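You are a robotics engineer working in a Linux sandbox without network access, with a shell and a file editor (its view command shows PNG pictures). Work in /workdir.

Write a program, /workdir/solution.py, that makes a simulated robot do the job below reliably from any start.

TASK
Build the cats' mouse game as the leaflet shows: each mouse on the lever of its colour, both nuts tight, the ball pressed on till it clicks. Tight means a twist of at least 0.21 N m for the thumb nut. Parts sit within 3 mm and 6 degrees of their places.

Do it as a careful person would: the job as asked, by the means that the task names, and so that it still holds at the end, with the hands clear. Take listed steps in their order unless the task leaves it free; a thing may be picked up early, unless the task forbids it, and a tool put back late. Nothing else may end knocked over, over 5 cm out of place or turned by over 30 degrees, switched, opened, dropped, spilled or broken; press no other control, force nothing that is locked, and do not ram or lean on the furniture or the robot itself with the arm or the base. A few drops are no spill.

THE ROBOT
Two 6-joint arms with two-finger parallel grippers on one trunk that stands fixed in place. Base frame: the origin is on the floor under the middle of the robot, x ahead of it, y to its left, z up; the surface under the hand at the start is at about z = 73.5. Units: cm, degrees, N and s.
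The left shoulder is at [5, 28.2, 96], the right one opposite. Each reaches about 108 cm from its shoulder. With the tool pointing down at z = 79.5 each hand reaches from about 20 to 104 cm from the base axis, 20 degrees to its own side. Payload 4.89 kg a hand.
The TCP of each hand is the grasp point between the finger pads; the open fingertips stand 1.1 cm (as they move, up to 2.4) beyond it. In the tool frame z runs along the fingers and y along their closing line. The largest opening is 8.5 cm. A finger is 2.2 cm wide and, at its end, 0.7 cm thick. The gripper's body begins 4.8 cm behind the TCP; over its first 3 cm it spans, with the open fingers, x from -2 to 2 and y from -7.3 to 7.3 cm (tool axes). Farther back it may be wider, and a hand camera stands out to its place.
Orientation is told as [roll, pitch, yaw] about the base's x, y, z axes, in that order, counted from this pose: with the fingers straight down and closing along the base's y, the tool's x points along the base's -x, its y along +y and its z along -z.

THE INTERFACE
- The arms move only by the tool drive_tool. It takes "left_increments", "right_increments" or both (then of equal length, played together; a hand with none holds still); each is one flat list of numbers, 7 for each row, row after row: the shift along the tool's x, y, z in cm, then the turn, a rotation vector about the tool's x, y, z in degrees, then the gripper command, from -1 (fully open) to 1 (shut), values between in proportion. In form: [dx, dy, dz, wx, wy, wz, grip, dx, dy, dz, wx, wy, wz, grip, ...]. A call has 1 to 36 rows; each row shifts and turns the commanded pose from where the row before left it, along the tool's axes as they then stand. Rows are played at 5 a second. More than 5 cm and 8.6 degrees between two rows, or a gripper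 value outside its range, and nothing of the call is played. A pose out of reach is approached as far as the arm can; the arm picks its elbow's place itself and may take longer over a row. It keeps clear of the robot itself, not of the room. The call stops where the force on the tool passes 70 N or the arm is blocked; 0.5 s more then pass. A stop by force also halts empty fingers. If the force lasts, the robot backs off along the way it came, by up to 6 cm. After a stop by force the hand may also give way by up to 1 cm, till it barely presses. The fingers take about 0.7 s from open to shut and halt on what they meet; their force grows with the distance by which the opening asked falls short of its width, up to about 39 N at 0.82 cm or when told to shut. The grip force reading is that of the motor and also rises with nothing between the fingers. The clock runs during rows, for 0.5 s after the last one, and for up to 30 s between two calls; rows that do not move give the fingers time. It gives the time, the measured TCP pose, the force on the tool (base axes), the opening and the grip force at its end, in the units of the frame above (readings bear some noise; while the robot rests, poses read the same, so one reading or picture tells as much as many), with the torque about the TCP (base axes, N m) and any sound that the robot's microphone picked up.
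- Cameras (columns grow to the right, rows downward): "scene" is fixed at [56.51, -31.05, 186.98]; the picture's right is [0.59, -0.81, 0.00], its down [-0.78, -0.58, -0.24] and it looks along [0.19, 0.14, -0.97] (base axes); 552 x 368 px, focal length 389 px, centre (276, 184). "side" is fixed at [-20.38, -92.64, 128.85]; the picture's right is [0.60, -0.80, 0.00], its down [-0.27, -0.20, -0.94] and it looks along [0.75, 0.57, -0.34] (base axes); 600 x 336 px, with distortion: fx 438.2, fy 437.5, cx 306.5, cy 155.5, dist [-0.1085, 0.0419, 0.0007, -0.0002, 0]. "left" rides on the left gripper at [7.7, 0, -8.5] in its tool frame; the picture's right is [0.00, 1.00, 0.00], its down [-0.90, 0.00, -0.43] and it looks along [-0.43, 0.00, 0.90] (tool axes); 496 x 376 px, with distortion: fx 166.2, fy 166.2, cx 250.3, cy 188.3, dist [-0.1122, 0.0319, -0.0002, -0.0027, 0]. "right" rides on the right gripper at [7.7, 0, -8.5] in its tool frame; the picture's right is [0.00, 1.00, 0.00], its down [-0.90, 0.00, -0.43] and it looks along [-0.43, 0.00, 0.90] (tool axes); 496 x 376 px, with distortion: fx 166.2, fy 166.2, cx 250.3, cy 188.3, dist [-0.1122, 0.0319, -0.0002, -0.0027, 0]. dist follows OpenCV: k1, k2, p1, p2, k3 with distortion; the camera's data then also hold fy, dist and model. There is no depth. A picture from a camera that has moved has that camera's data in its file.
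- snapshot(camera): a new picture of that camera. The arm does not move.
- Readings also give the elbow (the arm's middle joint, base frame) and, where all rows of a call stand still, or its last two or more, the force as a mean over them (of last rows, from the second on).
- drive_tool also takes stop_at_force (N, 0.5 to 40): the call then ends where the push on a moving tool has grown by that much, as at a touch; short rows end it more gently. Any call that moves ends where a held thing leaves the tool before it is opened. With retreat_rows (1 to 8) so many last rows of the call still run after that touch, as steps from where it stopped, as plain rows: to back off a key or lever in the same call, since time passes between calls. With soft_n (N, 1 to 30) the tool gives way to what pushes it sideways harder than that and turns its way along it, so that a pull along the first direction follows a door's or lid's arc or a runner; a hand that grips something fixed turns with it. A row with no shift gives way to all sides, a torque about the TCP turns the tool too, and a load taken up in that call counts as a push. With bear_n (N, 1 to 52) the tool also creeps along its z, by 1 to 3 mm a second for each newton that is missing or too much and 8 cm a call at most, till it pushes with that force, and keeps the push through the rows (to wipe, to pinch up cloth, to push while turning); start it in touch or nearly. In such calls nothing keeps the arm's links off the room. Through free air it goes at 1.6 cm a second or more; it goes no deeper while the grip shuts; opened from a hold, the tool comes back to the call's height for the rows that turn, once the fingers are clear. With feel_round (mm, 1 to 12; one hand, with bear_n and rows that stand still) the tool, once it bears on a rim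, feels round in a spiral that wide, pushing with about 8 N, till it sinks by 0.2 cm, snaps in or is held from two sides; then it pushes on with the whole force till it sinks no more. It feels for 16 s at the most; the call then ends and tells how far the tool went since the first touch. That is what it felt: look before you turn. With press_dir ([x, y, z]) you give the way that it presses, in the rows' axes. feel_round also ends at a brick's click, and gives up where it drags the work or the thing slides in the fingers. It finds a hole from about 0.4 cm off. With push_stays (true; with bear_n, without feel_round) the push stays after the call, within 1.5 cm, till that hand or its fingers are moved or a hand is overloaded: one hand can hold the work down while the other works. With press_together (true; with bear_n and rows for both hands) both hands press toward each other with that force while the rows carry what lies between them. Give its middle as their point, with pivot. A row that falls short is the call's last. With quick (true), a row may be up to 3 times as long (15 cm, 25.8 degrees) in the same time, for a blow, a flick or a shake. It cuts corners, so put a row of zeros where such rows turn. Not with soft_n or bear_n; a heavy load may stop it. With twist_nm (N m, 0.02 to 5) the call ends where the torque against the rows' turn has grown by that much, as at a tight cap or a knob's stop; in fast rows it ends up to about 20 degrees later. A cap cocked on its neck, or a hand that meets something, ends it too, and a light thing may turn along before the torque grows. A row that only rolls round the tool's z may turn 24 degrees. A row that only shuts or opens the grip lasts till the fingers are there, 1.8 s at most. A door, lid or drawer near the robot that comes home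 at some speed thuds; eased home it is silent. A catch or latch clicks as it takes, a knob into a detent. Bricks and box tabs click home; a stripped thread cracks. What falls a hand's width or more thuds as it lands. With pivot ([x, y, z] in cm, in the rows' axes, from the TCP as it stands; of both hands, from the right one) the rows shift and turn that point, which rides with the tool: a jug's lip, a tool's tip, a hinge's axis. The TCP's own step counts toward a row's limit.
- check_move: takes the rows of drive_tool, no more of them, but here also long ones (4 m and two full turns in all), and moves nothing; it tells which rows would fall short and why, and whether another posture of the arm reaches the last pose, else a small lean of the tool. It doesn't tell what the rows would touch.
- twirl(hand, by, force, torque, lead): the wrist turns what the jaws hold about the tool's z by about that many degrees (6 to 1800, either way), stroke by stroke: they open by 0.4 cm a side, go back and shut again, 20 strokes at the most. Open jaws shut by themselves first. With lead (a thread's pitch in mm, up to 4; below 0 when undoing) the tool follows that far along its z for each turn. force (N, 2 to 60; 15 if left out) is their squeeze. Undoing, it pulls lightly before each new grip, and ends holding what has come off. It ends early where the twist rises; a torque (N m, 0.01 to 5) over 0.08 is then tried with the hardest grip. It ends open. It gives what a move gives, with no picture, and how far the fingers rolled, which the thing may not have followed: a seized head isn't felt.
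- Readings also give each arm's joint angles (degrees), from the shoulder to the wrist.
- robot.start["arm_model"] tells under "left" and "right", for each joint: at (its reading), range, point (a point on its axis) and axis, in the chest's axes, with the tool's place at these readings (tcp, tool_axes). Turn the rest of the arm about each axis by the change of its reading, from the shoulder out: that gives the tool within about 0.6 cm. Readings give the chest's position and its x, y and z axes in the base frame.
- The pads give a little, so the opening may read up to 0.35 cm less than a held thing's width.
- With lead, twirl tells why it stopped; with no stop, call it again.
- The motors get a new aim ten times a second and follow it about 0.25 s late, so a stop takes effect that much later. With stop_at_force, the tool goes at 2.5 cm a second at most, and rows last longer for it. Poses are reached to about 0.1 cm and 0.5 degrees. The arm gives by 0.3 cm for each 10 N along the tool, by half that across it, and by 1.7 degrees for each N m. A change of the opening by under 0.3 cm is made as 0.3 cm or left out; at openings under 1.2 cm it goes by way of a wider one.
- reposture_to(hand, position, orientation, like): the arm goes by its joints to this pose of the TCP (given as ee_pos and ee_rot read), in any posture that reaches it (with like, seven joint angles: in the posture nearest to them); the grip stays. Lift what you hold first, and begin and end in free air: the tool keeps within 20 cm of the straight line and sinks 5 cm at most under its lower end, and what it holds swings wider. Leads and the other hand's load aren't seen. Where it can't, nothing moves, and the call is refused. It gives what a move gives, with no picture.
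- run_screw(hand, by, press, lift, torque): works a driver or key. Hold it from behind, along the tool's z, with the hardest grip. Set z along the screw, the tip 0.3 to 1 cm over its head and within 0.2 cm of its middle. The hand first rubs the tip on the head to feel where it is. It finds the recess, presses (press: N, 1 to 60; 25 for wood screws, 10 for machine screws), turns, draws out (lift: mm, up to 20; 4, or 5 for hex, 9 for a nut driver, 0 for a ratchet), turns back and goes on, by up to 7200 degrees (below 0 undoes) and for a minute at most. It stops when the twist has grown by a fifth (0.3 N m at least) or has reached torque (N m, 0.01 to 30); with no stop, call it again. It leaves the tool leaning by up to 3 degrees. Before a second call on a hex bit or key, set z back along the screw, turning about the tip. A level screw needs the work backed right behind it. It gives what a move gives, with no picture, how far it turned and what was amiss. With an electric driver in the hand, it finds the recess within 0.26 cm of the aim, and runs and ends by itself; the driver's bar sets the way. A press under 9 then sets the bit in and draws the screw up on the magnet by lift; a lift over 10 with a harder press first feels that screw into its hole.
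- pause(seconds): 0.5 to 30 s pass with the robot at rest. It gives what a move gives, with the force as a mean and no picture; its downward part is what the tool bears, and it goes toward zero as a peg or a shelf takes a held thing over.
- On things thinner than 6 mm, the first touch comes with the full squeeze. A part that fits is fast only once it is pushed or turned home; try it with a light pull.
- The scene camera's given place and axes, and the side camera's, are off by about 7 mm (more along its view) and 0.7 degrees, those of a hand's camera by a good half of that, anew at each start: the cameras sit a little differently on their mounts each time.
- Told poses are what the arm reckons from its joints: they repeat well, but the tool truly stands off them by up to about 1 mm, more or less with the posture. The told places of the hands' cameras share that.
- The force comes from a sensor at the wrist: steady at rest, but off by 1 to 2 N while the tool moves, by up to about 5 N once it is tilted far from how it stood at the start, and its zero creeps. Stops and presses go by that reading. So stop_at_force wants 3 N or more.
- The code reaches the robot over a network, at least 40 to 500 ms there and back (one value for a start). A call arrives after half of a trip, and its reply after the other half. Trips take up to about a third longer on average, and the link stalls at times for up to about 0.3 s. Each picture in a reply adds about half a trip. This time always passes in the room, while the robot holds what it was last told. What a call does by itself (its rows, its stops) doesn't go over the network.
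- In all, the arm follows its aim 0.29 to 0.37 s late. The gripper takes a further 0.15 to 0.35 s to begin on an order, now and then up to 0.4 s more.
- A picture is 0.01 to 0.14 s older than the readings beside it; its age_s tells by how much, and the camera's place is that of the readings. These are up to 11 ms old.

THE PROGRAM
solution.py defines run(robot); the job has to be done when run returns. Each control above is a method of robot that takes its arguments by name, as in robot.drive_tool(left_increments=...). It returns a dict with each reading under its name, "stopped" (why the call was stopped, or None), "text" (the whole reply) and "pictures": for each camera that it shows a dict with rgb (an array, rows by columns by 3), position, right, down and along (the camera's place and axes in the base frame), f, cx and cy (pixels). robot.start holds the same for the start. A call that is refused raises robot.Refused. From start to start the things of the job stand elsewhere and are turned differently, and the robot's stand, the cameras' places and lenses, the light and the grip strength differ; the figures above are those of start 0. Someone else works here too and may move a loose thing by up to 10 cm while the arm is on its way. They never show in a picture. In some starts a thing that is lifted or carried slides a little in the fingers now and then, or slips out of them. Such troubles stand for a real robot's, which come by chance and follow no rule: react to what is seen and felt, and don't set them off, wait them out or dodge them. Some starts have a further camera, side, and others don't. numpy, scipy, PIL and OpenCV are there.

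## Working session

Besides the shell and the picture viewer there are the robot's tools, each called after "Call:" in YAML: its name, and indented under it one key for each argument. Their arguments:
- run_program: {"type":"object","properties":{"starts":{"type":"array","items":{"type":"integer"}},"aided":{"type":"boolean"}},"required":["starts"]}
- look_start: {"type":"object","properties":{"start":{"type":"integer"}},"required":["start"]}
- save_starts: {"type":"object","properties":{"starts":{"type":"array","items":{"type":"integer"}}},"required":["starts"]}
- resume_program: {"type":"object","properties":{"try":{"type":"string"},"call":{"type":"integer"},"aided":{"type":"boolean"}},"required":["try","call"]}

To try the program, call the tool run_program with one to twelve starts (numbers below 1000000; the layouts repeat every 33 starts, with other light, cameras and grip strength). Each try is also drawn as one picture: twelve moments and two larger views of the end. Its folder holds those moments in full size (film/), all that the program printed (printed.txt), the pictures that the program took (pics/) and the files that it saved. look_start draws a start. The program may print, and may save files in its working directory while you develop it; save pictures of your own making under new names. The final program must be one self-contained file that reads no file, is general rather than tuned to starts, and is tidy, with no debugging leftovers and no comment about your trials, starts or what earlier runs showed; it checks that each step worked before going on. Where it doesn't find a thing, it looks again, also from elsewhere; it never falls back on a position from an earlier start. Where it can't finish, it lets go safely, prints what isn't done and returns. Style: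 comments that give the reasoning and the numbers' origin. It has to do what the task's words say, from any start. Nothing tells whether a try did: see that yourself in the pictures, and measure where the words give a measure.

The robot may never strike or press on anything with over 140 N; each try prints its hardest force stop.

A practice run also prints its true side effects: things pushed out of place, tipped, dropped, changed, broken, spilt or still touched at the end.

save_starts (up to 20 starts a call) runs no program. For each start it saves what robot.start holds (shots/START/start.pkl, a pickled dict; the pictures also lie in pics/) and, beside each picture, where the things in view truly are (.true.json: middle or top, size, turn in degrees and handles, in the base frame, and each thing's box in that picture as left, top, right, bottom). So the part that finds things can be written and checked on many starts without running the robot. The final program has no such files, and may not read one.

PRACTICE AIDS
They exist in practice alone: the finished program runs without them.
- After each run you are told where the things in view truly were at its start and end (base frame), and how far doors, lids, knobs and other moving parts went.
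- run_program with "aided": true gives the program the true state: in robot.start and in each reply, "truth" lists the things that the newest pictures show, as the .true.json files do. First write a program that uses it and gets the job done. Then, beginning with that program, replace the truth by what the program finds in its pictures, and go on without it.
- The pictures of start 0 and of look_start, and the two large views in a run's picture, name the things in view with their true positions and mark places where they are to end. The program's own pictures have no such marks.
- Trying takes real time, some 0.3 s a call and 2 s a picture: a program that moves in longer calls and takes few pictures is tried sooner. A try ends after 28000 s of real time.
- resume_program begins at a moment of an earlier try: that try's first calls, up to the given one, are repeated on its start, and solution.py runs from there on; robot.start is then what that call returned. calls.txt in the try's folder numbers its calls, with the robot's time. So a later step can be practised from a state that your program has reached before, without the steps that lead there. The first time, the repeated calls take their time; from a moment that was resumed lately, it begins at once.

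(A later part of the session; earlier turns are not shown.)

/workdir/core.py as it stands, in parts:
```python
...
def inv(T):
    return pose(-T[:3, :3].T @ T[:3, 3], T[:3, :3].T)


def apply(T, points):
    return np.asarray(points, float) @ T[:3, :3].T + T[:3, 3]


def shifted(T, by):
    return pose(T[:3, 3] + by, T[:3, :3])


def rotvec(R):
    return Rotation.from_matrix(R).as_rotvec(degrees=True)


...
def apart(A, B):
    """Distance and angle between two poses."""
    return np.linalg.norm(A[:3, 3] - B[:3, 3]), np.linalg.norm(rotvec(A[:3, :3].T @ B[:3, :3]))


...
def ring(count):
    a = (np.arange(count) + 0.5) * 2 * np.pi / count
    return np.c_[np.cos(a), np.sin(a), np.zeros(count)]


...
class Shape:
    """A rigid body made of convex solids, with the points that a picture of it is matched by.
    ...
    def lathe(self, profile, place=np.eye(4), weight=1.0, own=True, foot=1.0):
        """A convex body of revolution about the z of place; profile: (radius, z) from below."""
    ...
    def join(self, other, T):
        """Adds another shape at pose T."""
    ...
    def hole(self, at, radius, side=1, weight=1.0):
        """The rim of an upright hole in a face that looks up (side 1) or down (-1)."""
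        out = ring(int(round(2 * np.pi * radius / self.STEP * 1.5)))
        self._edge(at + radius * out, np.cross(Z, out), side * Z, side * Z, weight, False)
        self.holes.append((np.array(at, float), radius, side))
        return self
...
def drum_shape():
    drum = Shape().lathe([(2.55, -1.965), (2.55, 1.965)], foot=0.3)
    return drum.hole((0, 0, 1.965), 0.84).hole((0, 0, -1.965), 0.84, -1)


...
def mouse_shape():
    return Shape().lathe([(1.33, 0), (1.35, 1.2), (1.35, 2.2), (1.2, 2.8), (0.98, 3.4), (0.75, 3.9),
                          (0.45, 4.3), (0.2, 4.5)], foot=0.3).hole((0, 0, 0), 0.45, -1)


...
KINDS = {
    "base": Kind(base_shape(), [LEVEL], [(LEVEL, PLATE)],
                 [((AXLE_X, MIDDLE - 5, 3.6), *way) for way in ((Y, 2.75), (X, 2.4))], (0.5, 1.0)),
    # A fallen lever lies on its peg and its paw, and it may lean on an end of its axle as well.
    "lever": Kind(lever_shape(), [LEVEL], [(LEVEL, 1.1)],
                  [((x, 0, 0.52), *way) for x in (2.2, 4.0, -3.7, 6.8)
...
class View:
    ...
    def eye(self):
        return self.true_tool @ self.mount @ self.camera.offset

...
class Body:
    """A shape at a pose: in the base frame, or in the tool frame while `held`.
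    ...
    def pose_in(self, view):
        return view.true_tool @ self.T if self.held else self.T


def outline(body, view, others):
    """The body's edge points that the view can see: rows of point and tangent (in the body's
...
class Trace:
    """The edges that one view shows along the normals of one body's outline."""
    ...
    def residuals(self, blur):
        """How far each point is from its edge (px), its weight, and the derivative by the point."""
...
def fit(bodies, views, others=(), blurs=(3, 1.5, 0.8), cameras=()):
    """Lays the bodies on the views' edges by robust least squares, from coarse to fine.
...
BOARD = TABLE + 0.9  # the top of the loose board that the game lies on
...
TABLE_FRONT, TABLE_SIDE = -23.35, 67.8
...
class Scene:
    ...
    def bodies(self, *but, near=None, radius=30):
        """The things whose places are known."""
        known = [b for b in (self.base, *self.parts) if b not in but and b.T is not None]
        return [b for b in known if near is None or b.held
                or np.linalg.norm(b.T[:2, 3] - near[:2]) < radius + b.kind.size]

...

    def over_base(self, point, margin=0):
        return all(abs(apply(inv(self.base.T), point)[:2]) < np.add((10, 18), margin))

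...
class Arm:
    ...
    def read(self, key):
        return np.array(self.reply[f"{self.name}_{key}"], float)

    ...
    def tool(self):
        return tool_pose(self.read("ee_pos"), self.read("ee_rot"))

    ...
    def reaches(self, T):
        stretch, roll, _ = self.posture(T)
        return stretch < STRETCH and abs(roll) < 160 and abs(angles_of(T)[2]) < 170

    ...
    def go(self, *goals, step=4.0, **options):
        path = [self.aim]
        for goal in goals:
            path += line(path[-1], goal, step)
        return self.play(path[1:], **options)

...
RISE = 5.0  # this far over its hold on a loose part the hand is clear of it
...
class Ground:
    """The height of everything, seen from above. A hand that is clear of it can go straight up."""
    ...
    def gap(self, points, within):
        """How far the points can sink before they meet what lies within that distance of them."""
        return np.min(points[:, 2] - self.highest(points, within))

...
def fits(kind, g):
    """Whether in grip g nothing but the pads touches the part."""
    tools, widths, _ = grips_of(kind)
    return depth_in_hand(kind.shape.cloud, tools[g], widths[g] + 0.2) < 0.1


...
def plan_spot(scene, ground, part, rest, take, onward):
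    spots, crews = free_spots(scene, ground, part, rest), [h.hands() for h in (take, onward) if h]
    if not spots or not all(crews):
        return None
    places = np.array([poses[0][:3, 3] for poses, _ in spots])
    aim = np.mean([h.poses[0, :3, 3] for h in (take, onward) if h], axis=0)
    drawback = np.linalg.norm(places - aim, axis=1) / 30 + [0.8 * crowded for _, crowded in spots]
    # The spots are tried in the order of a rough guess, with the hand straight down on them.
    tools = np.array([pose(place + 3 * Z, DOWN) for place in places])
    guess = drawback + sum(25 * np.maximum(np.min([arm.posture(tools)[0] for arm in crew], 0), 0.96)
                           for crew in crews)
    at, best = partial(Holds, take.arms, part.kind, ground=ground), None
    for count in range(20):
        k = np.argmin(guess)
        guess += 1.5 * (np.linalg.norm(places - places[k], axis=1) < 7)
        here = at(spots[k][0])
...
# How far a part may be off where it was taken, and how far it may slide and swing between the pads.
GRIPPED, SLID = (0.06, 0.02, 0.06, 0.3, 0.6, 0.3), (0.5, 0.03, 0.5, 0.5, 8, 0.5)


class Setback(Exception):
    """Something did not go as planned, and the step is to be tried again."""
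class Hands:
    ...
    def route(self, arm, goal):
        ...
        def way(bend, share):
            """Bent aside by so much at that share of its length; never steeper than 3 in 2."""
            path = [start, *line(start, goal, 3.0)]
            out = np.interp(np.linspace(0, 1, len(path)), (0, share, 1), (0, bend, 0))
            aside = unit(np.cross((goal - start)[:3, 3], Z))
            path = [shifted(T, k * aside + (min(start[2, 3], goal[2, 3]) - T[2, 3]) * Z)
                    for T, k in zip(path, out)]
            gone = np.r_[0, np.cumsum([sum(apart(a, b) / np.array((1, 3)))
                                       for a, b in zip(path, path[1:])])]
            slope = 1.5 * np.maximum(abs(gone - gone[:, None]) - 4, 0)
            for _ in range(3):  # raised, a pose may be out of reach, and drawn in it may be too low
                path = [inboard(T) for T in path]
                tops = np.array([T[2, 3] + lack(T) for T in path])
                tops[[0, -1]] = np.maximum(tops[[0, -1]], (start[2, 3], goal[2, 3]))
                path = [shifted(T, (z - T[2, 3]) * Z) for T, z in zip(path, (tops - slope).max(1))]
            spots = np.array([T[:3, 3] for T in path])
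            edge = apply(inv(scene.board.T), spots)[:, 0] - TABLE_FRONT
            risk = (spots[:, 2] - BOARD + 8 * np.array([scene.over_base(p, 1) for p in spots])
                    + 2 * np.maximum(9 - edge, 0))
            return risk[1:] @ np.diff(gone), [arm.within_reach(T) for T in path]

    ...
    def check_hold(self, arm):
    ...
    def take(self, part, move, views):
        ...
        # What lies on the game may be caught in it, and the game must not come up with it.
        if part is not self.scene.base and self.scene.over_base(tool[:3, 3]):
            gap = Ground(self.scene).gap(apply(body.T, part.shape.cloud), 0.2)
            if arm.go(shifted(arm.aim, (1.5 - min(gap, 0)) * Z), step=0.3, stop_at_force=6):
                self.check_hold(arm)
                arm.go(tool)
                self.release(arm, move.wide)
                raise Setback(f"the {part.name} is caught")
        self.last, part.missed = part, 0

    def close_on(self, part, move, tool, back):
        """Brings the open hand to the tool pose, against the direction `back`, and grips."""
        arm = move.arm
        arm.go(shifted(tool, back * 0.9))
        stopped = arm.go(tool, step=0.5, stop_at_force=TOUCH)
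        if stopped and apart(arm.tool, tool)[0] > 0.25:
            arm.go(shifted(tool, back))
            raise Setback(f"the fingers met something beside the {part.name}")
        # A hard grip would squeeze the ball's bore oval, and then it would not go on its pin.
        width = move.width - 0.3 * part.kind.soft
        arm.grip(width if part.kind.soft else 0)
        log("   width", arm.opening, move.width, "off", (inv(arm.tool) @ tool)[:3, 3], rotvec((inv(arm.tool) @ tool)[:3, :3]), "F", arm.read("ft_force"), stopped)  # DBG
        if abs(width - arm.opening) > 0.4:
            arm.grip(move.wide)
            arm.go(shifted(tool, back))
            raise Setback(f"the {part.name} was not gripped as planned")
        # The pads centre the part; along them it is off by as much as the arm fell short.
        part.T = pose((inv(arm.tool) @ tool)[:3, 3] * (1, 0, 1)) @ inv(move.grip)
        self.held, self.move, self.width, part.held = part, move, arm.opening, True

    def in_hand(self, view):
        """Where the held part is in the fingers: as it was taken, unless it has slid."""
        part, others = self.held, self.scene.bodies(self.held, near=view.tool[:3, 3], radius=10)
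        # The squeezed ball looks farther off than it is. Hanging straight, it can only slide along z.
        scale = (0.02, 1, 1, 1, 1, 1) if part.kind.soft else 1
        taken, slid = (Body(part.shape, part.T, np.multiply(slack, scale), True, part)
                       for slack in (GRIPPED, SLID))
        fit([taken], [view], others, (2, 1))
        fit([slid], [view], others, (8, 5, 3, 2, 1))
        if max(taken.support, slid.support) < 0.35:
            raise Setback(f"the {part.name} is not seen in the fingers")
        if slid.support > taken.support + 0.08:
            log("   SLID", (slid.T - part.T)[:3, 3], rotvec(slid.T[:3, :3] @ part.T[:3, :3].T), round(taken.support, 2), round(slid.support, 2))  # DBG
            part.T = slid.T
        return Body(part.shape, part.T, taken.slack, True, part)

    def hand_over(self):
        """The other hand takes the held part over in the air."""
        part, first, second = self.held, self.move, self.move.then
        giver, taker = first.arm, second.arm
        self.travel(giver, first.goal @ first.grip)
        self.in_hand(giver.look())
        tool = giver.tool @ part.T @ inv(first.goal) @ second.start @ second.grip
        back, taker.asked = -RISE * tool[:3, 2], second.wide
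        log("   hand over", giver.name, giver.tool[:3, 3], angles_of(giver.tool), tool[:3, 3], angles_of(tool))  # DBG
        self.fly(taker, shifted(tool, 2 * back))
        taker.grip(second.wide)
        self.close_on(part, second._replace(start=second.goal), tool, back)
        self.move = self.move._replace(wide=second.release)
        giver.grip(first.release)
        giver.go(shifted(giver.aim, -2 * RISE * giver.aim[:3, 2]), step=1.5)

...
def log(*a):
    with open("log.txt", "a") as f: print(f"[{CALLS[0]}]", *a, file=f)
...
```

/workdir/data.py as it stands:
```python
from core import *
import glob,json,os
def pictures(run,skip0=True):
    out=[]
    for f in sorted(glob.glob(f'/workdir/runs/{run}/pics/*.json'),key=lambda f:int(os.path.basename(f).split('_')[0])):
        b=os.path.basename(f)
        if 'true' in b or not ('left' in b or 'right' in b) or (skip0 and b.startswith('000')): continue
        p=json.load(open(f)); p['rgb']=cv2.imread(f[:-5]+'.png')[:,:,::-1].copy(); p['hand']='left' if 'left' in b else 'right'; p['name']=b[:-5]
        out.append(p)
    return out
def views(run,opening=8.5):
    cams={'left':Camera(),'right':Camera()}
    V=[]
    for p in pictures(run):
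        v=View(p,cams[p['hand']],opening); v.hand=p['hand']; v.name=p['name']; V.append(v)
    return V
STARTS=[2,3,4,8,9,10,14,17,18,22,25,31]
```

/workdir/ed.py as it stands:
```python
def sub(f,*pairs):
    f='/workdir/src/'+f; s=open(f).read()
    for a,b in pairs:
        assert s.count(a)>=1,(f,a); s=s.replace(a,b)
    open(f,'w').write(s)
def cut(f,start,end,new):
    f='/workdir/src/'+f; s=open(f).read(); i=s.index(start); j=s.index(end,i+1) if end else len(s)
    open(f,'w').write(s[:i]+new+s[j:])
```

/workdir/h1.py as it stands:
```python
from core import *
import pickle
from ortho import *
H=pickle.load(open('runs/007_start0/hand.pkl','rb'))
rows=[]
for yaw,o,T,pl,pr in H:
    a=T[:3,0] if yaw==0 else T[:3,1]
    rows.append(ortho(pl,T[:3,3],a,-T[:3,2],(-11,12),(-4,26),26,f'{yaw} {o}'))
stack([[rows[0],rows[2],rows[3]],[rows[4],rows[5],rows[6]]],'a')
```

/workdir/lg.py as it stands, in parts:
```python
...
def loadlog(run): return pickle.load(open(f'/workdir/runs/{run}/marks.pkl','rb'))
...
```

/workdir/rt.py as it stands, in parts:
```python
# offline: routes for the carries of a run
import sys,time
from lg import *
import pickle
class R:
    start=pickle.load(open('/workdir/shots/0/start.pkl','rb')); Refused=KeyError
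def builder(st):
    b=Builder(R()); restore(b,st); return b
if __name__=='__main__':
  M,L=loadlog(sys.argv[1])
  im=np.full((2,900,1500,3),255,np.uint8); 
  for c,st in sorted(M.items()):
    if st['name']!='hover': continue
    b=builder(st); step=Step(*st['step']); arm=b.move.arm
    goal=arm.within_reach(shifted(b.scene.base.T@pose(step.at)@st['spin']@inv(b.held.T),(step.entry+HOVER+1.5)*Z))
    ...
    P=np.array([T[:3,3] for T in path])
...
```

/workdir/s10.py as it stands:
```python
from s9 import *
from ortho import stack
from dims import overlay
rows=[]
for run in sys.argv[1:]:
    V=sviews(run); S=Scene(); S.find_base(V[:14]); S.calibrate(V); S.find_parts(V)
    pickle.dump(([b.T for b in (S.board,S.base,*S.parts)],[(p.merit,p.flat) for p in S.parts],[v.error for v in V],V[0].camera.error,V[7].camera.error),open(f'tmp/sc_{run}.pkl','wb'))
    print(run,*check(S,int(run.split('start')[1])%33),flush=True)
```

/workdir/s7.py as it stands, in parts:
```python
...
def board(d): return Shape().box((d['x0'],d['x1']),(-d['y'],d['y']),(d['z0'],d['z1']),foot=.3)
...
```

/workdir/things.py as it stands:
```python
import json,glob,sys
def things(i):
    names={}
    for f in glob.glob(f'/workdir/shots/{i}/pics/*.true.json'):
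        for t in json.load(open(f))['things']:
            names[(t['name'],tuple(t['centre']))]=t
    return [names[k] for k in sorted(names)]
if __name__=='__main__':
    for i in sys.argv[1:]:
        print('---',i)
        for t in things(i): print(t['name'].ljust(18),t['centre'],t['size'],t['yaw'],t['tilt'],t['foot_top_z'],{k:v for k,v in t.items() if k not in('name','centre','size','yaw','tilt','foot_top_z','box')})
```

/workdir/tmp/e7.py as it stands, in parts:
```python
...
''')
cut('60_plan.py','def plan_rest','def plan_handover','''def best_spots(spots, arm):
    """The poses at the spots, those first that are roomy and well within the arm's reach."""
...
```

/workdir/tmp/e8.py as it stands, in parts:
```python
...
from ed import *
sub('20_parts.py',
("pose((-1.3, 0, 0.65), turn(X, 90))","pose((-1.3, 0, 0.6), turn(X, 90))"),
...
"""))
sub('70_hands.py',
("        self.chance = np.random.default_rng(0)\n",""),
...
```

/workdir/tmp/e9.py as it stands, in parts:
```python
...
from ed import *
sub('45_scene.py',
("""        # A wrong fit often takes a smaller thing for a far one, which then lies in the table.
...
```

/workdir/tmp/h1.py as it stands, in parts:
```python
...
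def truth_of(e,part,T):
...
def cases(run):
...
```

View /workdir/tmp/a.png

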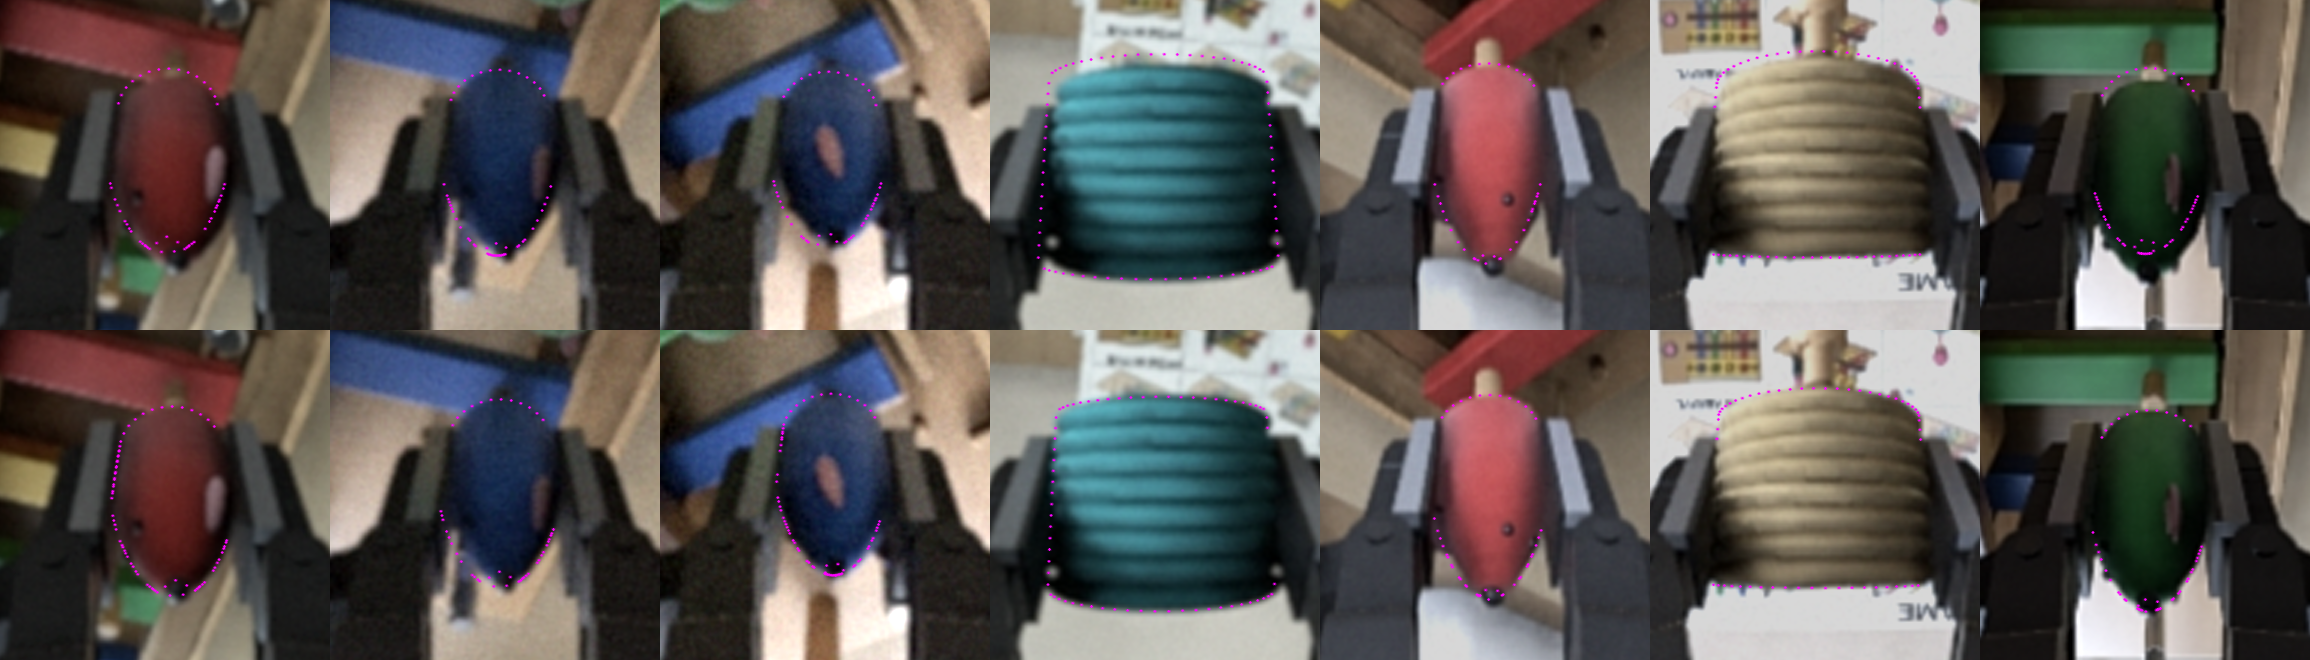

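```bash
cd /workdir; python3 things.py 2 | grep -E "mouse|drum" | head -4 | cut -c1-200; cat > tmp/h3.py <<'E'
# collect in-hand cases once
import sys; sys.path.insert(0,'/workdir'); sys.path.insert(0,'/workdir/tmp')
from h1 import *
from scipy.spatial import cKDTree
RUNS=['033_start35','033_start36','033_start37','033_start39','033_start43','033_start44','028_start7','028_start14','028_start0','028_start5','032_start1']
def collect(sort):
    out=[]
    for run in RUNS:
        last=None
        for l,b,view in cases(run):
            part=b.held
            if part.sort!=sort: continue
            key=(part.name,b.move.cost)
            if key!=last: T0=part.T; last=key
            others=b.scene.bodies(part,near=view.tool[:3,3],radius=10)
            out.append((run,l[0],view,T0,others,part,truth_of(l[3],part,view.tool@T0)))
    return out
def mouse(d):
    s=Shape().lathe([(d['r0'],d['z0']),(d['r1'],0.25),(d['r2'],1.2),(d['r3'],2.0),(d['r4'],2.6),(d['r5'],3.2),(d['r6'],3.7),(d['r7'],4.1),(d['r8'],d['z8'])],foot=.3)
    a=np.radians((-50,-20,15,50,80)); s.lathe(np.c_[d['nr']*np.cos(a),d['nz']+d['nr']*np.sin(a)],own=False)
    return s
def drum(d):
    return Shape().lathe([(d['r0'],-d['z']),(d['r'],-d['z1']),(d['r'],d['z1']),(d['r0'],d['z'])],foot=1)
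D0={'mouse':dict(r0=1.25,z0=0,r1=1.33,r2=1.35,r3=1.35,r4=1.25,r5=1.05,r6=.84,r7=.6,r8=.3,z8=4.42,nr=.22,nz=4.55),'drum':dict(r0=2.35,z=1.965,r=2.55,z1=1.7)}
if __name__=='__main__':
    sort=sys.argv[1]; make={'mouse':mouse,'drum':drum}[sort]; d=D0[sort]; C=[c for c in collect(sort) if (c[0],c[1]) not in (('028_start7',274),('028_start7',276))]
    print(len(C)); names=[k for k in d if k not in('z0',)]
    for blur in (1.5,1.5,1,1,.8,.8):
        s0=make(d); alt=[]
        for k in names:
            e=dict(d);e[k]+=1e-5; s=make(e); sg=1
            if s.edges.shape!=s0.edges.shape or s.skin.shape!=s0.skin.shape: e[k]-=2e-5; s=make(e); sg=-1
            alt.append(sg*np.r_[s.edges[:,:3]-s0.edges[:,:3],s.skin[:,:3]-s0.skin[:,:3]]/1e-5)
        alt=np.array(alt); tree=cKDTree(np.r_[s0.edges[:,:3],s0.skin[:,:3]])
        N=np.eye(len(names))/.1**2; g=np.zeros(len(names)); sups=[]
        for run,n,v,T0,others,part,tr in C:
            body=Body(s0,T0,(.05,.06,.05,.3,.5,.3),True,part); v.error=np.zeros(6); fit([body],[v],others,(2,1)); sups.append(body.support)
            rows=outline(body,v,others); t=Trace(body,v,rows,np.ceil(2*blur+1)); gap,w,pts,slope=t.residuals(blur); T=body.pose_in(v)
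            J=np.einsum('kni,ni->nk',alt[:,tree.query(rows[:,:3])[1]],slope@T[:3,:3]); N+=(J.T*w)@J; g+=(J.T*w)@gap
        x=np.linalg.solve(N,g)
        for k,dx in zip(names,x): d[k]+=1.5*dx
        print(' '.join(f'{k}={d[k]:.2f}' for k in d),round(np.mean(sups),3),flush=True)
E
python3 tmp/h3.py mouse & python3 tmp/h3.py drum; wait
```

```text
beige sisal drum   [75.5, 50.6, 75.5] [5.2, 5.2, 4.0] -163.0 0 [73.5, 77.5] {}
blue mouse         [93.9, 46.1, 75.7] [2.7, 2.7, 4.5] -136.0 0 [73.5, 78.0] {}
green mouse        [81.2, -39.0, 76.6] [2.7, 2.7, 4.5] -95.0 0 [74.4, 78.9] {}
red mouse          [68.1, -46.1, 75.7] [2.7, 2.7, 4.5] -65.0 0 [73.5, 78.0] {}
65
r0=2.36 z=1.97 r=2.56 z1=1.71 0.689
83
r0=1.39 z0=0.00 r1=1.37 r2=1.35 r3=1.30 r4=1.22 r5=1.09 r6=0.85 r7=0.59 r8=0.25 z8=4.50 nr=0.20 nz=4.54 0.758
r0=2.37 z=1.98 r=2.56 z1=1.72 0.685
r0=1.38 z0=0.00 r1=1.39 r2=1.35 r3=1.28 r4=1.22 r5=1.11 r6=0.85 r7=0.59 r8=0.24 z8=4.52 nr=0.21 nz=4.53 0.832
r0=2.35 z=1.98 r=2.57 z1=1.73 0.686
r0=1.37 z0=0.00 r1=1.37 r2=1.32 r3=1.30 r4=1.23 r5=1.11 r6=0.85 r7=0.59 r8=0.24 z8=4.52 nr=0.22 nz=4.53 0.828
r0=2.34 z=1.99 r=2.57 z1=1.74 0.691
r0=2.32 z=1.99 r=2.57 z1=1.74 0.695
r0=1.37 z0=0.00 r1=1.34 r2=1.32 r3=1.30 r4=1.23 r5=1.11 r6=0.85 r7=0.60 r8=0.24 z8=4.52 nr=0.22 nz=4.53 0.838
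r0=2.29 z=2.00 r=2.57 z1=1.75 0.7
r0=1.36 z0=0.00 r1=1.33 r2=1.32 r3=1.31 r4=1.24 r5=1.11 r6=0.86 r7=0.60 r8=0.24 z8=4.52 nr=0.22 nz=4.53 0.842
r0=1.36 z0=0.00 r1=1.33 r2=1.32 r3=1.31 r4=1.24 r5=1.11 r6=0.86 r7=0.60 r8=0.24 z8=4.53 nr=0.22 nz=4.54 0.842
```

```bash
cd /workdir; cat > tmp/h4.py <<'E'
import sys; sys.path.insert(0,'/workdir'); sys.path.insert(0,'/workdir/tmp')
from h3 import *
sort=sys.argv[1]; C=collect(sort)
def nose(s):
    a=np.radians((-20,15,50,80)); return s.lathe(np.c_[.22*np.cos(a),4.54+.22*np.sin(a)],own=False,foot=0)
def dr(prof,foot=.3): return Shape().lathe([(r,-z) for r,z in prof]+prof[::-1],foot=foot).hole((0,0,prof[0][1]),.84).hole((0,0,-prof[0][1]),.84,-1)
V={'mouse':{'old':mouse_shape(),'old+nose':nose(mouse_shape()),
  'new':nose(Shape().lathe([(1.34,0),(1.33,2.0),(1.25,2.6),(1.1,3.2),(.86,3.7),(.6,4.1),(.24,4.52)],foot=.3).hole((0,0,0),.45,-1)),
  'new foot1':nose(Shape().lathe([(1.34,0),(1.33,2.0),(1.25,2.6),(1.1,3.2),(.86,3.7),(.6,4.1),(.24,4.52)],foot=1).hole((0,0,0),.45,-1))},
 'drum':{'old':drum_shape(),'foot1':dr([(2.55,1.965)],1),'z1.9':dr([(2.55,1.9)],1),'round':dr([(2.2,2.0),(2.42,1.94),(2.54,1.8),(2.57,1.6)],1),'taper':dr([(2.45,1.96),(2.57,1.6)],1)}}[sort]
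for name,sh in V.items():
    res=[]
    for run,n,v,T0,others,part,tr in C:
        row=[]
        for sl,bl in (((.06,.05,.06,.3,.6,.3),(2,1.5,1)),((.5,.05,.5,.3,.6,.3),(8,5,3,2,1)),((.5,.05,.5,.5,8,.5),(8,5,3,2,1))):
            v.error=np.zeros(6); body=Body(sh,T0,sl,True,part); fit([body],[v],others,bl); row+=[body.support,*apart(body.T,T0)]
        if (run,n) in (('028_start7',274),('028_start7',276),('028_start14',573),('028_start14',575)): print('    ',run,n,np.array(row))
        else: res.append(row)
    r=np.array(res); q=lambda a:np.percentile(a,(50,90,100))
    print(name,'sup',np.percentile(r[:,0],(0,10,50)),'d0',q(r[:,1]),'| gain1',q(r[:,3]-r[:,0]),'d1',q(r[:,4]),'| gain2',q(r[:,6]-r[:,0]),'d2',q(r[:,7]),'tilt',q(r[:,8]),flush=True)
E
python3 tmp/h4.py mouse > tmp/m.txt & python3 tmp/h4.py drum; wait; cat tmp/m.txt
```

```text
     028_start14 573 [0.65 0.05 0.93 0.64 0.07 0.92 0.8  0.26 4.04]
     028_start14 575 [0.69 0.03 1.22 0.62 0.03 0.52 0.63 0.33 9.29]
old sup [0.59 0.7  0.85] d0 [0.11 0.15 0.23] | gain1 [0.   0.06 0.18] d1 [0.22 0.56 1.07] | gain2 [0.02 0.07 0.11] d2 [0.22 0.41 0.93] tilt [1.73 3.25 9.9 ]
     028_start14 573 [0.65 0.05 0.24 0.67 0.09 0.38 0.81 0.24 4.17]
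     028_start14 575 [0.7  0.07 0.87 0.71 0.14 0.79 0.69 0.33 9.46]
foot1 sup [0.5  0.74 0.86] d0 [0.15 0.23 0.31] | gain1 [0.01 0.04 0.29] d1 [0.24 0.5  1.15] | gain2 [0.02 0.05 0.1 ] d2 [0.22 0.37 0.53] tilt [ 1.17  3.12 10.02]
     028_start14 573 [0.69 0.06 1.09 0.68 0.06 1.   0.82 0.36 3.68]
     028_start14 575 [0.74 0.07 1.17 0.73 0.07 1.07 0.67 0.42 8.6 ]
z1.9 sup [0.57 0.75 0.85] d0 [0.11 0.18 0.28] | gain1 [-0.    0.02  0.21] d1 [0.15 0.79 0.89] | gain2 [0.   0.03 0.08] d2 [0.15 0.39 0.91] tilt [ 0.85  3.68 10.25]
     028_start14 573 [0.98 0.05 0.21 0.98 0.07 0.14 0.99 0.07 0.53]
     028_start14 575 [0.96 0.06 0.18 0.96 0.13 0.12 0.96 0.13 0.53]
round sup [0.74 0.78 0.85] d0 [0.08 0.17 0.23] | gain1 [0.   0.03 0.1 ] d1 [0.11 0.28 1.07] | gain2 [0.   0.04 0.12] d2 [0.11 0.27 0.81] tilt [0.84 3.72 7.45]
     028_start14 573 [0.84 0.05 0.96 0.82 0.08 0.84 0.71 0.3  4.04]
     028_start14 575 [0.82 0.05 0.85 0.81 0.06 0.76 0.71 0.42 4.76]
taper sup [0.74 0.82 0.87] d0 [0.1  0.18 0.27] | gain1 [0.   0.02 0.04] d1 [0.12 0.97 1.02] | gain2 [0.   0.04 0.1 ] d2 [0.13 0.31 1.02] tilt [ 1.3   3.97 10.53]
     028_start7 274 [0.39 0.13 0.52 0.82 0.57 0.21 0.85 0.42 2.68]
     028_start7 276 [0.48 0.13 0.42 0.84 0.56 0.26 0.88 0.44 2.57]
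old sup [0.58 0.69 0.8 ] d0 [0.08 0.14 0.16] | gain1 [0.01 0.05 0.22] d1 [0.15 0.3  0.92] | gain2 [0.01 0.08 0.23] d2 [0.15 0.33 1.22] tilt [1.31 3.39 7.7 ]
     028_start7 274 [0.74 0.31 1.1  0.85 0.51 0.13 0.85 0.55 0.57]
     028_start7 276 [0.75 0.31 1.13 0.88 0.53 0.12 0.9  0.54 0.47]
old+nose sup [0.6  0.74 0.83] d0 [0.08 0.15 0.16] | gain1 [0.   0.03 0.25] d1 [0.16 0.3  0.88] | gain2 [0.01 0.05 0.24] d2 [0.17 0.32 0.49] tilt [ 1.3   3.   18.78]
     028_start7 274 [0.36 0.18 0.57 0.9  0.47 0.17 0.91 0.44 0.51]
     028_start7 276 [0.46 0.19 0.53 0.92 0.47 0.16 0.92 0.39 1.3 ]
new sup [0.63 0.79 0.85] d0 [0.08 0.14 0.19] | gain1 [-0.    0.03  0.21] d1 [0.13 0.24 1.03] | gain2 [0.01 0.04 0.22] d2 [0.14 0.27 0.53] tilt [1.25 3.   6.89]
     028_start7 274 [0.44 0.23 0.65 0.91 0.47 0.17 0.92 0.45 0.44]
     028_start7 276 [0.44 0.21 0.47 0.93 0.48 0.16 0.93 0.48 0.37]
new foot1 sup [0.64 0.8  0.86] d0 [0.08 0.15 0.18] | gain1 [-0.    0.03  0.2 ] d1 [0.14 0.23 1.18] | gain2 [0.   0.04 0.2 ] d2 [0.14 0.27 0.59] tilt [1.12 3.02 7.07]
```

```bash
cd /workdir; cat > tmp/e10.py <<'E'
import sys; sys.path.insert(0,'/workdir')
from ed import *
sub('20_parts.py',
("""    drum = Shape().lathe([(2.55, -1.965), (2.55, 1.965)], foot=0.3)
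    return drum.hole((0, 0, 1.965), 0.84).hole((0, 0, -1.965), 0.84, -1)
""","""    rim = [(2.57, 1.6), (2.54, 1.8), (2.42, 1.94), (2.2, 2.0)]  # the last turn of its rope
    drum = Shape().lathe([(r, -z) for r, z in rim[::-1]] + rim)
    return drum.hole((0, 0, 2), 0.84).hole((0, 0, -2), 0.84, -1)
"""),
("""    return Shape().lathe([(1.33, 0), (1.35, 1.2), (1.35, 2.2), (1.2, 2.8), (0.98, 3.4), (0.75, 3.9),
                          (0.45, 4.3), (0.2, 4.5)], foot=0.3).hole((0, 0, 0), 0.45, -1)
""","""    mouse = Shape().lathe([(1.34, 0), (1.33, 2.0), (1.25, 2.6), (1.1, 3.2), (0.86, 3.7), (0.6, 4.1),
                           (0.24, 4.52)], foot=0.3).hole((0, 0, 0), 0.45, -1)
    nose = Shape().lathe([(0.21, 4.46), (0.21, 4.6), (0.14, 4.71), (0.04, 4.76)], own=False, foot=0)
    return mouse.join(nose, np.eye(4))
"""))
sub('45_scene.py',
('''    def over_base(self, point, margin=0):
''','''    def peril(self, part, points, height=8):
        """A rough chance that the part ends on the floor if it falls from that height there:
        it bounces or rolls the farther, the higher it was."""
        x, y, _ = np.moveaxis(apply(inv(self.board.T), points), -1, 0)
        inside = np.maximum(np.minimum(x - TABLE_FRONT, TABLE_SIDE - abs(y)), 0)
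        return np.exp(-inside / (1.5 + (0.7 if part.kind.round else 0.4) * height))

    def over_base(self, point, margin=0):
'''))
sub('60_plan.py',
("""    drawback = np.linalg.norm(places - aim, axis=1) / 30 + [0.8 * crowded for _, crowded in spots]
""","""    drawback = (np.linalg.norm(places - aim, axis=1) / 30 + 4 * scene.peril(part, places)
                + [0.8 * crowded for _, crowded in spots])
"""))
sub('70_hands.py',
("""GRIPPED, SLID = (0.06, 0.02, 0.06, 0.3, 0.6, 0.3), (0.5, 0.03, 0.5, 0.5, 8, 0.5)
""","""GRIPPED = (0.06, 0.04, 0.06, 0.3, 0.6, 0.3)
SLID, SWUNG = (0.5, 0.04, 0.5, 0.3, 0.6, 0.3), (0.5, 0.04, 0.5, 0.5, 8, 0.5)
"""),
("""            edge = apply(inv(scene.board.T), spots)[:, 0] - TABLE_FRONT
            risk = (spots[:, 2] - BOARD + 8 * np.array([scene.over_base(p, 1) for p in spots])
                    + 2 * np.maximum(9 - edge, 0))
""","""            risk = (spots[:, 2] - BOARD + 8 * np.array([scene.over_base(p, 1) for p in spots])
                    + (40 * scene.peril(load, spots) if load else 0))
"""),
("""        self.last, part.missed = part, 0

""",'''        self.last, part.missed = part, 0
        if part is not self.scene.base:
            self.draw_in(arm, part)

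    def draw_in(self, arm, part):
        """Brings a part that was taken near the table's edge inward, low and slowly, before it is
        lifted: if it slipped out over the edge, it would be lost."""
        scene, ground, start = self.scene, Ground(self.scene), arm.aim
        cloud, middle = apply(start @ part.T, part.shape.cloud), apply(start @ part.T, part.kind.middle)
        # Risks are summed over rows; lifting it and getting away takes some 10.
        least, path = 10 * scene.peril(part, middle), []
        for way in ring(24) if least > 1 else ():
            shifts = [k * way for k in range(15) if arm.reaches(shifted(start, k * way + RISE * Z))]
            room = [min(ground.gap(cloud + shift, 0.4), ground.room(arm, shifted(start, shift), self.width))
                    for shift in shifts]
            lifts = np.maximum.accumulate(0.6 - np.array(room + room[-1:]))[1:]  # a step ahead
            risk = 0
            for k, (shift, lift) in enumerate(takewhile(lambda entry: entry[1] < 4, zip(shifts, lifts))):
                risk += scene.peril(part, middle + shift, max(lift, 0)) + 0.05
                if risk + 10 * scene.peril(part, middle + shift) < least:
                    least = risk + 10 * scene.peril(part, middle + shift)
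                    path = [shifted(start, s + max(z, 0.6) * Z) for s, z in zip(shifts[:k + 1], lifts)]
        if path:
            log("   draw in", path[-1][:3, 3] - start[:3, 3], round(least, 2), round(10 * scene.peril(part, middle), 2))  # DBG
            arm.go(path[0], *path, step=1.5)
            self.check_hold(arm)

'''))
cut('70_hands.py','        taken, slid = (Body(part.shape','    def hand_over(self):','''        fits = []
        # A freer fit always matches a little better, so it has to be better by a clear margin.
        for slack, margin in (GRIPPED, 0), (SLID, 0.15), (SWUNG, 0.25):
            body = Body(part.shape, part.T, np.multiply(slack, scale), True, part)
            fit([body], [view], others, (8, 5, 3, 2, 1) if margin else (2, 1.5, 1))
            fits.append((body.support - margin, body))
        taken, best = fits[0][1], max(fits, key=lambda entry: entry[0])[1]
        if max(body.support for _, body in fits) < 0.35:
            raise Setback(f"the {part.name} is not seen in the fingers")
        if best is not taken:
            log("   SLID", (best.T - part.T)[:3, 3], rotvec(best.T[:3, :3] @ part.T[:3, :3].T), np.array([b.support for _, b in fits]))  # DBG
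            part.T = best.T
        return Body(part.shape, part.T, taken.slack, True, part)

''')
E
cat ed.py; python3 tmp/e10.py && ./build.sh && sed -n '/def in_hand/,/def hand_over/p' src/70_hands.py; python3 -c "
from core import *
k=KINDS['mouse']; print(k.middle,k.size,len(k.shape.cloud),len(k.shape.solids),k.rests[1][0][:3,3]); k=KINDS['drum']; print(len(k.shape.cloud),len(k.shape.skin),len(k.shape.solids[0][0]))"; python3 - <<'E'
import sys; sys.path.insert(0,'/workdir/tmp/src_c')
import os
exec(open('/workdir/tmp/src_c/10_geometry.py').read()+open('/workdir/tmp/src_c/20_parts.py').read())
k=KINDS['mouse']; print(k.middle,k.size,len(k.shape.cloud),k.rests[1][0][:3,3]); k=KINDS['drum']; print(len(k.shape.cloud),len(k.shape.skin))
E
```

```text
def sub(f,*pairs):
    f='/workdir/src/'+f; s=open(f).read()
    for a,b in pairs:
        assert s.count(a)>=1,(f,a); s=s.replace(a,b)
    open(f,'w').write(s)
def cut(f,start,end,new):
    f='/workdir/src/'+f; s=open(f).read(); i=s.index(start); j=s.index(end,i+1) if end else len(s)
    open(f,'w').write(s[:i]+new+s[j:])
    def in_hand(self, view):
        """Where the held part is in the fingers: as it was taken, unless it has slid."""
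        part, others = self.held, self.scene.bodies(self.held, near=view.tool[:3, 3], radius=10)
        # The squeezed ball looks farther off than it is. Hanging straight, it can only slide along z.
        scale = (0.02, 1, 1, 1, 1, 1) if part.kind.soft else 1
        fits = []
        # A freer fit always matches a little better, so it has to be better by a clear margin.
        for slack, margin in (GRIPPED, 0), (SLID, 0.15), (SWUNG, 0.25):
            body = Body(part.shape, part.T, np.multiply(slack, scale), True, part)
            fit([body], [view], others, (8, 5, 3, 2, 1) if margin else (2, 1.5, 1))
            fits.append((body.support - margin, body))
        taken, best = fits[0][1], max(fits, key=lambda entry: entry[0])[1]
        if max(body.support for _, body in fits) < 0.35:
            raise Setback(f"the {part.name} is not seen in the fingers")
        if best is not taken:
            log("   SLID", (best.T - part.T)[:3, 3], rotvec(best.T[:3, :3] @ part.T[:3, :3].T), np.array([b.support for _, b in fits]))  # DBG
            part.T = best.T
        return Body(part.shape, part.T, taken.slack, True, part)

    def hand_over(self):
[-0.01  0.    2.26] 4.5263671967704955 200 2 [0.   0.   1.37]
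439 1216 86
[-0.01149316  0.          2.25      ] 4.504442251822083 210 [0.        0.        1.4029842]
349 1024
```

```bash
cd /workdir; cat s9.py | head -30; (time python3 s10.py 008_start{2,3,4,8,9,10}) > tmp/s_a.txt 2>&1 & (python3 s10.py 008_start{14,17,18,22,25,31}) > tmp/s_b.txt 2>&1; wait; cat tmp/s_a.txt tmp/s_b.txt | cut -c1-260
```

```text
"""s9.py run ... : offline survey test from any run; writes tmp/top_<run>.png"""
from data import *
from lg import loadlog
from s6 import check
import time,sys,pickle
def sviews(run):
    if run.startswith('008'): return views(run)
    M,L=loadlog(run); cams={'left':Camera(),'right':Camera()}; V=[]
    for n,name,k,e in [l for l in L if l[1]=='snapshot'][:20]:
        p=dict(e['picture']); p['rgb']=cv2.imread(f'/workdir/runs/{run}/views/{n}.png')[:,:,::-1].copy()
        V.append(View(p,cams[k['camera']],e['opening']))
    return V
def top(S,V,name):
    mid=S.board.T[:2,3]; O=Overhead(V,mid-(29,TABLE_SIDE),mid+(30,TABLE_SIDE)); c=O.layer(BOARD+1.2)[0]
    g=c[...,2]; rgb=np.dstack([g-(c[...,0]+2*c[...,1])/3,g+(c[...,1]-c[...,0])/3,g+(2*c[...,0]+c[...,1])/3])
    im=np.clip(np.exp(rgb)*(115,130,145),0,255).astype(np.uint8)[::-1,::-1]; k=2; im=cv2.resize(im,None,fx=k,fy=k)
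    H,W=im.shape[:2]
    for p in S.parts:
        if p.T is None: continue
        uv=(apply(p.T,p.shape.cloud)[:,:2]-O.low)/CELL*k; uv=np.c_[W-uv[:,1],H-uv[:,0]]
        h=cv2.convexHull(uv.astype(np.int32)); cv2.polylines(im,[h],True,(255,0,255),1)
        cv2.putText(im,f'{p.colour[0]}{p.sort[:2]}{p.merit*100:.0f}',tuple(int(x) for x in uv.max(0)),0,.35,(0,0,0))
    cv2.putText(im,name,(3,12),0,.5,(255,255,255)); cv2.imwrite(f'tmp/top_{name}.png',im)
if __name__=='__main__':
  for run in sys.argv[1:]:
    s=int(run.split('start')[1])%33
    V=sviews(run); t=time.time(); S=Scene(); ok=S.find_base(V[:14]); S.calibrate(V); t1=time.time(); S.find_parts(V)
    print(run,ok,f'{t1-t:.0f}+{time.time()-t1:.0f}s',*check(S,s),flush=True); top(S,V,run)
numpy/_core/fromnumeric.py:3860: RuntimeWarning: Mean of empty slice.
  return _methods._mean(a, axis=axis, dtype=dtype,
numpy/_core/_methods.py:144: RuntimeWarning: invalid value encountered in scalar divide
  ret = ret.dtype.type(ret / rcount)
/workdir/core.py:421: RuntimeWarning: invalid value encountered in cast
  hull = cv2.convexHull(self.pixels(apply(inv(self.mount), corners)).astype(np.int32))
numpy/_core/_methods.py:136: RuntimeWarning: invalid value encountered in divide
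  ret = um.true_divide(
Traceback (most recent call last):
  File "/workdir/s10.py", line 8, in <module>
    print(run,*check(S,int(run.split('start')[1])%33),flush=True)
               ~~~~~^^^^^^^^^^^^^^^^^^^^^^^^^^^^^^^^^
  File "/workdir/s6.py", line 16, in check
    if bad: out.append(f"\n   {p.name} true {[(t['centre'],t['tilt']) for t in tr]} "+' '.join(f"({sc:.2f} {b.T[0,3]:.0f},{b.T[1,3]:.0f} t{angle(b.T[:3,2],Z):.0f} s{b.support:.2f} f{b.fill:.2f})" for sc,b,m in p.log))
                                                                                      ~~~~~~~~^^^^^^^^^^^^^^^^^^^^^^^^^^^^^^^^^^^^^^^^^^^^^^^^^^^^^^^^^^^^^^^^^^^^^^^^^^^^^^^^^^^^^^^^^^^^^^^^^^^^^^^^^^^^^^^^^^^^^^^^^^
  File "/workdir/s6.py", line 16, in <genexpr>
    if bad: out.append(f"\n   {p.name} true {[(t['centre'],t['tilt']) for t in tr]} "+' '.join(f"({sc:.2f} {b.T[0,3]:.0f},{b.T[1,3]:.0f} t{angle(b.T[:3,2],Z):.0f} s{b.support:.2f} f{b.fill:.2f})" for sc,b,m in p.log))
                                                                                                                                                                                      ^^^^^^
AttributeError: 'Body' object has no attribute 'fill'

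real	1m44.896s
user	1m42.828s
sys	0m0.395s
numpy/_core/fromnumeric.py:3860: RuntimeWarning: Mean of empty slice.
  return _methods._mean(a, axis=axis, dtype=dtype,
numpy/_core/_methods.py:144: RuntimeWarning: invalid value encountered in scalar divide
  ret = ret.dtype.type(ret / rcount)
/workdir/core.py:421: RuntimeWarning: invalid value encountered in cast
  hull = cv2.convexHull(self.pixels(apply(inv(self.mount), corners)).astype(np.int32))
numpy/_core/_methods.py:136: RuntimeWarning: invalid value encountered in divide
  ret = um.true_divide(
Traceback (most recent call last):
  File "/workdir/s10.py", line 8, in <module>
    print(run,*check(S,int(run.split('start')[1])%33),flush=True)
               ~~~~~^^^^^^^^^^^^^^^^^^^^^^^^^^^^^^^^^
  File "/workdir/s6.py", line 16, in check
    if bad: out.append(f"\n   {p.name} true {[(t['centre'],t['tilt']) for t in tr]} "+' '.join(f"({sc:.2f} {b.T[0,3]:.0f},{b.T[1,3]:.0f} t{angle(b.T[:3,2],Z):.0f} s{b.support:.2f} f{b.fill:.2f})" for sc,b,m in p.log))
                                                                                      ~~~~~~~~^^^^^^^^^^^^^^^^^^^^^^^^^^^^^^^^^^^^^^^^^^^^^^^^^^^^^^^^^^^^^^^^^^^^^^^^^^^^^^^^^^^^^^^^^^^^^^^^^^^^^^^^^^^^^^^^^^^^^^^^^^
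  File "/workdir/s6.py", line 16, in <genexpr>
    if bad: out.append(f"\n   {p.name} true {[(t['centre'],t['tilt']) for t in tr]} "+' '.join(f"({sc:.2f} {b.T[0,3]:.0f},{b.T[1,3]:.0f} t{angle(b.T[:3,2],Z):.0f} s{b.support:.2f} f{b.fill:.2f})" for sc,b,m in p.log))
                                                                                                                                                                                      ^^^^^^
AttributeError: 'Body' object has no attribute 'fill'
```

```bash
cd /workdir; cat > tmp/t14.py <<'E'
import sys; sys.path.insert(0,'/workdir')
from rt import *
import core
core.log=lambda *a: print('     ',*a)
for run in sys.argv[1:]:
  M,L=loadlog(run)
  for c,st in sorted(M.items()):
    if st['name']!='hover': continue
    b=builder(st); arm=b.move.arm; part=b.held
    arm.go=lambda *p,**k: None
    b.check_hold=lambda a: None
    d=apply(inv(b.scene.board.T),arm.aim[:3,3])[0]-TABLE_FRONT
    if d>16: continue
    print(run,c,part.name,arm.aim[:3,3].round(),'d',round(d))
    t=time.time(); b.draw_in(arm,part); 
  print('%.1fs'%(time.time()-t))
E
python3 tmp/t14.py 033_start35 033_start43 033_start39
```

```text
033_start35 255 red mouse [ 70. -53.  76.] d 5
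         draw in [7.93 6.09 3.68] 2.81 5.32
033_start35 328 green mouse [ 81. -39.  77.] d 16
         draw in [7.93 1.04 2.49] 0.84 1.11
033_start35 444 white block [81. 25. 79.] d 15
033_start35 540 brass nut [75. 21. 77.] d 10
         draw in [13.88  1.83  0.62] 1.14 2.64
033_start35 591 brass nut [ 75. -27.  77.] d 9
         draw in [13.88  1.83  0.6 ] 1.16 2.73
033_start35 640 beige drum [ 74. -31.  77.] d 9
         draw in [13.88  1.83  0.65] 1.14 2.64
033_start35 666 teal drum [ 78. -53.  76.] d 13
         draw in [7.39 3.06 1.57] 0.99 1.51
033_start35 688 beige drum [75. 51. 76.] d 10
         draw in [11.11 -8.52  1.48] 1.26 2.35
033_start35 708 teal drum [72. 30. 77.] d 7
         draw in [13.88  1.83  0.78] 1.35 3.69
0.3s
033_start43 184 red mouse [ 64. -43.  77.] d 4
         draw in [13.88  1.83  1.55] 2.35 5.96
033_start43 208 yellow mouse [74. 16. 77.] d 14
         draw in [ 4.76 -3.65  1.65] 1.11 1.47
033_start43 273 white block [64. 13. 78.] d 3
         draw in [12.93  5.36  1.38] 1.61 5.12
033_start43 310 white block [72. 18. 79.] d 11
033_start43 404 brass nut [70. 20. 77.] d 9
         draw in [ 8.73 -6.7   0.6 ] 1.41 2.7
033_start43 439 brass nut [ 70. -60.  77.] d 9
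         draw in [13.88 -1.83  0.6 ] 1.17 2.79
033_start43 474 beige drum [ 68. -51.  77.] d 8
         draw in [13.88 -1.83  0.6 ] 1.22 3.09
033_start43 499 teal drum [ 63. -21.  76.] d 2
         draw in [11.11 -8.52  3.48] 3.64 6.65
033_start43 524 beige drum [71.  8. 77.] d 10
         draw in [12.89  1.7   0.6 ] 1.09 2.31
033_start43 581 pink ball [ 72. -46.  78.] d 11
         draw in [12.89 -1.7   0.72] 1.04 2.05
0.4s
033_start39 212 red mouse [ 63. -30.  76.] d 2
         draw in [8.92 1.17 2.95] 4.01 7.33
033_start39 277 blue mouse [64.  5. 77.] d 3
         draw in [10.16 -4.21  3.72] 3.08 6.16
033_start39 302 white block [74.  8. 79.] d 13
033_start39 321 white block [ 64. -24.  78.] d 4
         draw in [10.16 -4.21  2.58] 1.68 4.74
033_start39 396 brass nut [76. 12. 77.] d 15
         draw in [ 5.54 -2.3   0.61] 0.89 1.17
033_start39 431 brass nut [ 69. -61.  77.] d 9
         draw in [13.88 -1.83  0.6 ] 1.17 2.82
033_start39 466 beige drum [ 70. -52.  77.] d 10
         draw in [12.93 -5.36  1.48] 1.15 2.26
033_start39 492 teal drum [ 66. -38.  77.] d 6
         draw in [12.93 -5.36  0.73] 1.56 4.2
033_start39 517 beige drum [64. 33. 76.] d 4
         draw in [13.88 -1.83  3.47] 2.24 5.59
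033_start39 557 teal drum [72. 10. 77.] d 11
         draw in [ 9.91 -1.31  0.66] 1.06 2.04
033_start39 590 pink ball [ 72. -46.  78.] d 11
         draw in [12.89 -1.7   0.6 ] 1.04 2.05
0.4s
```

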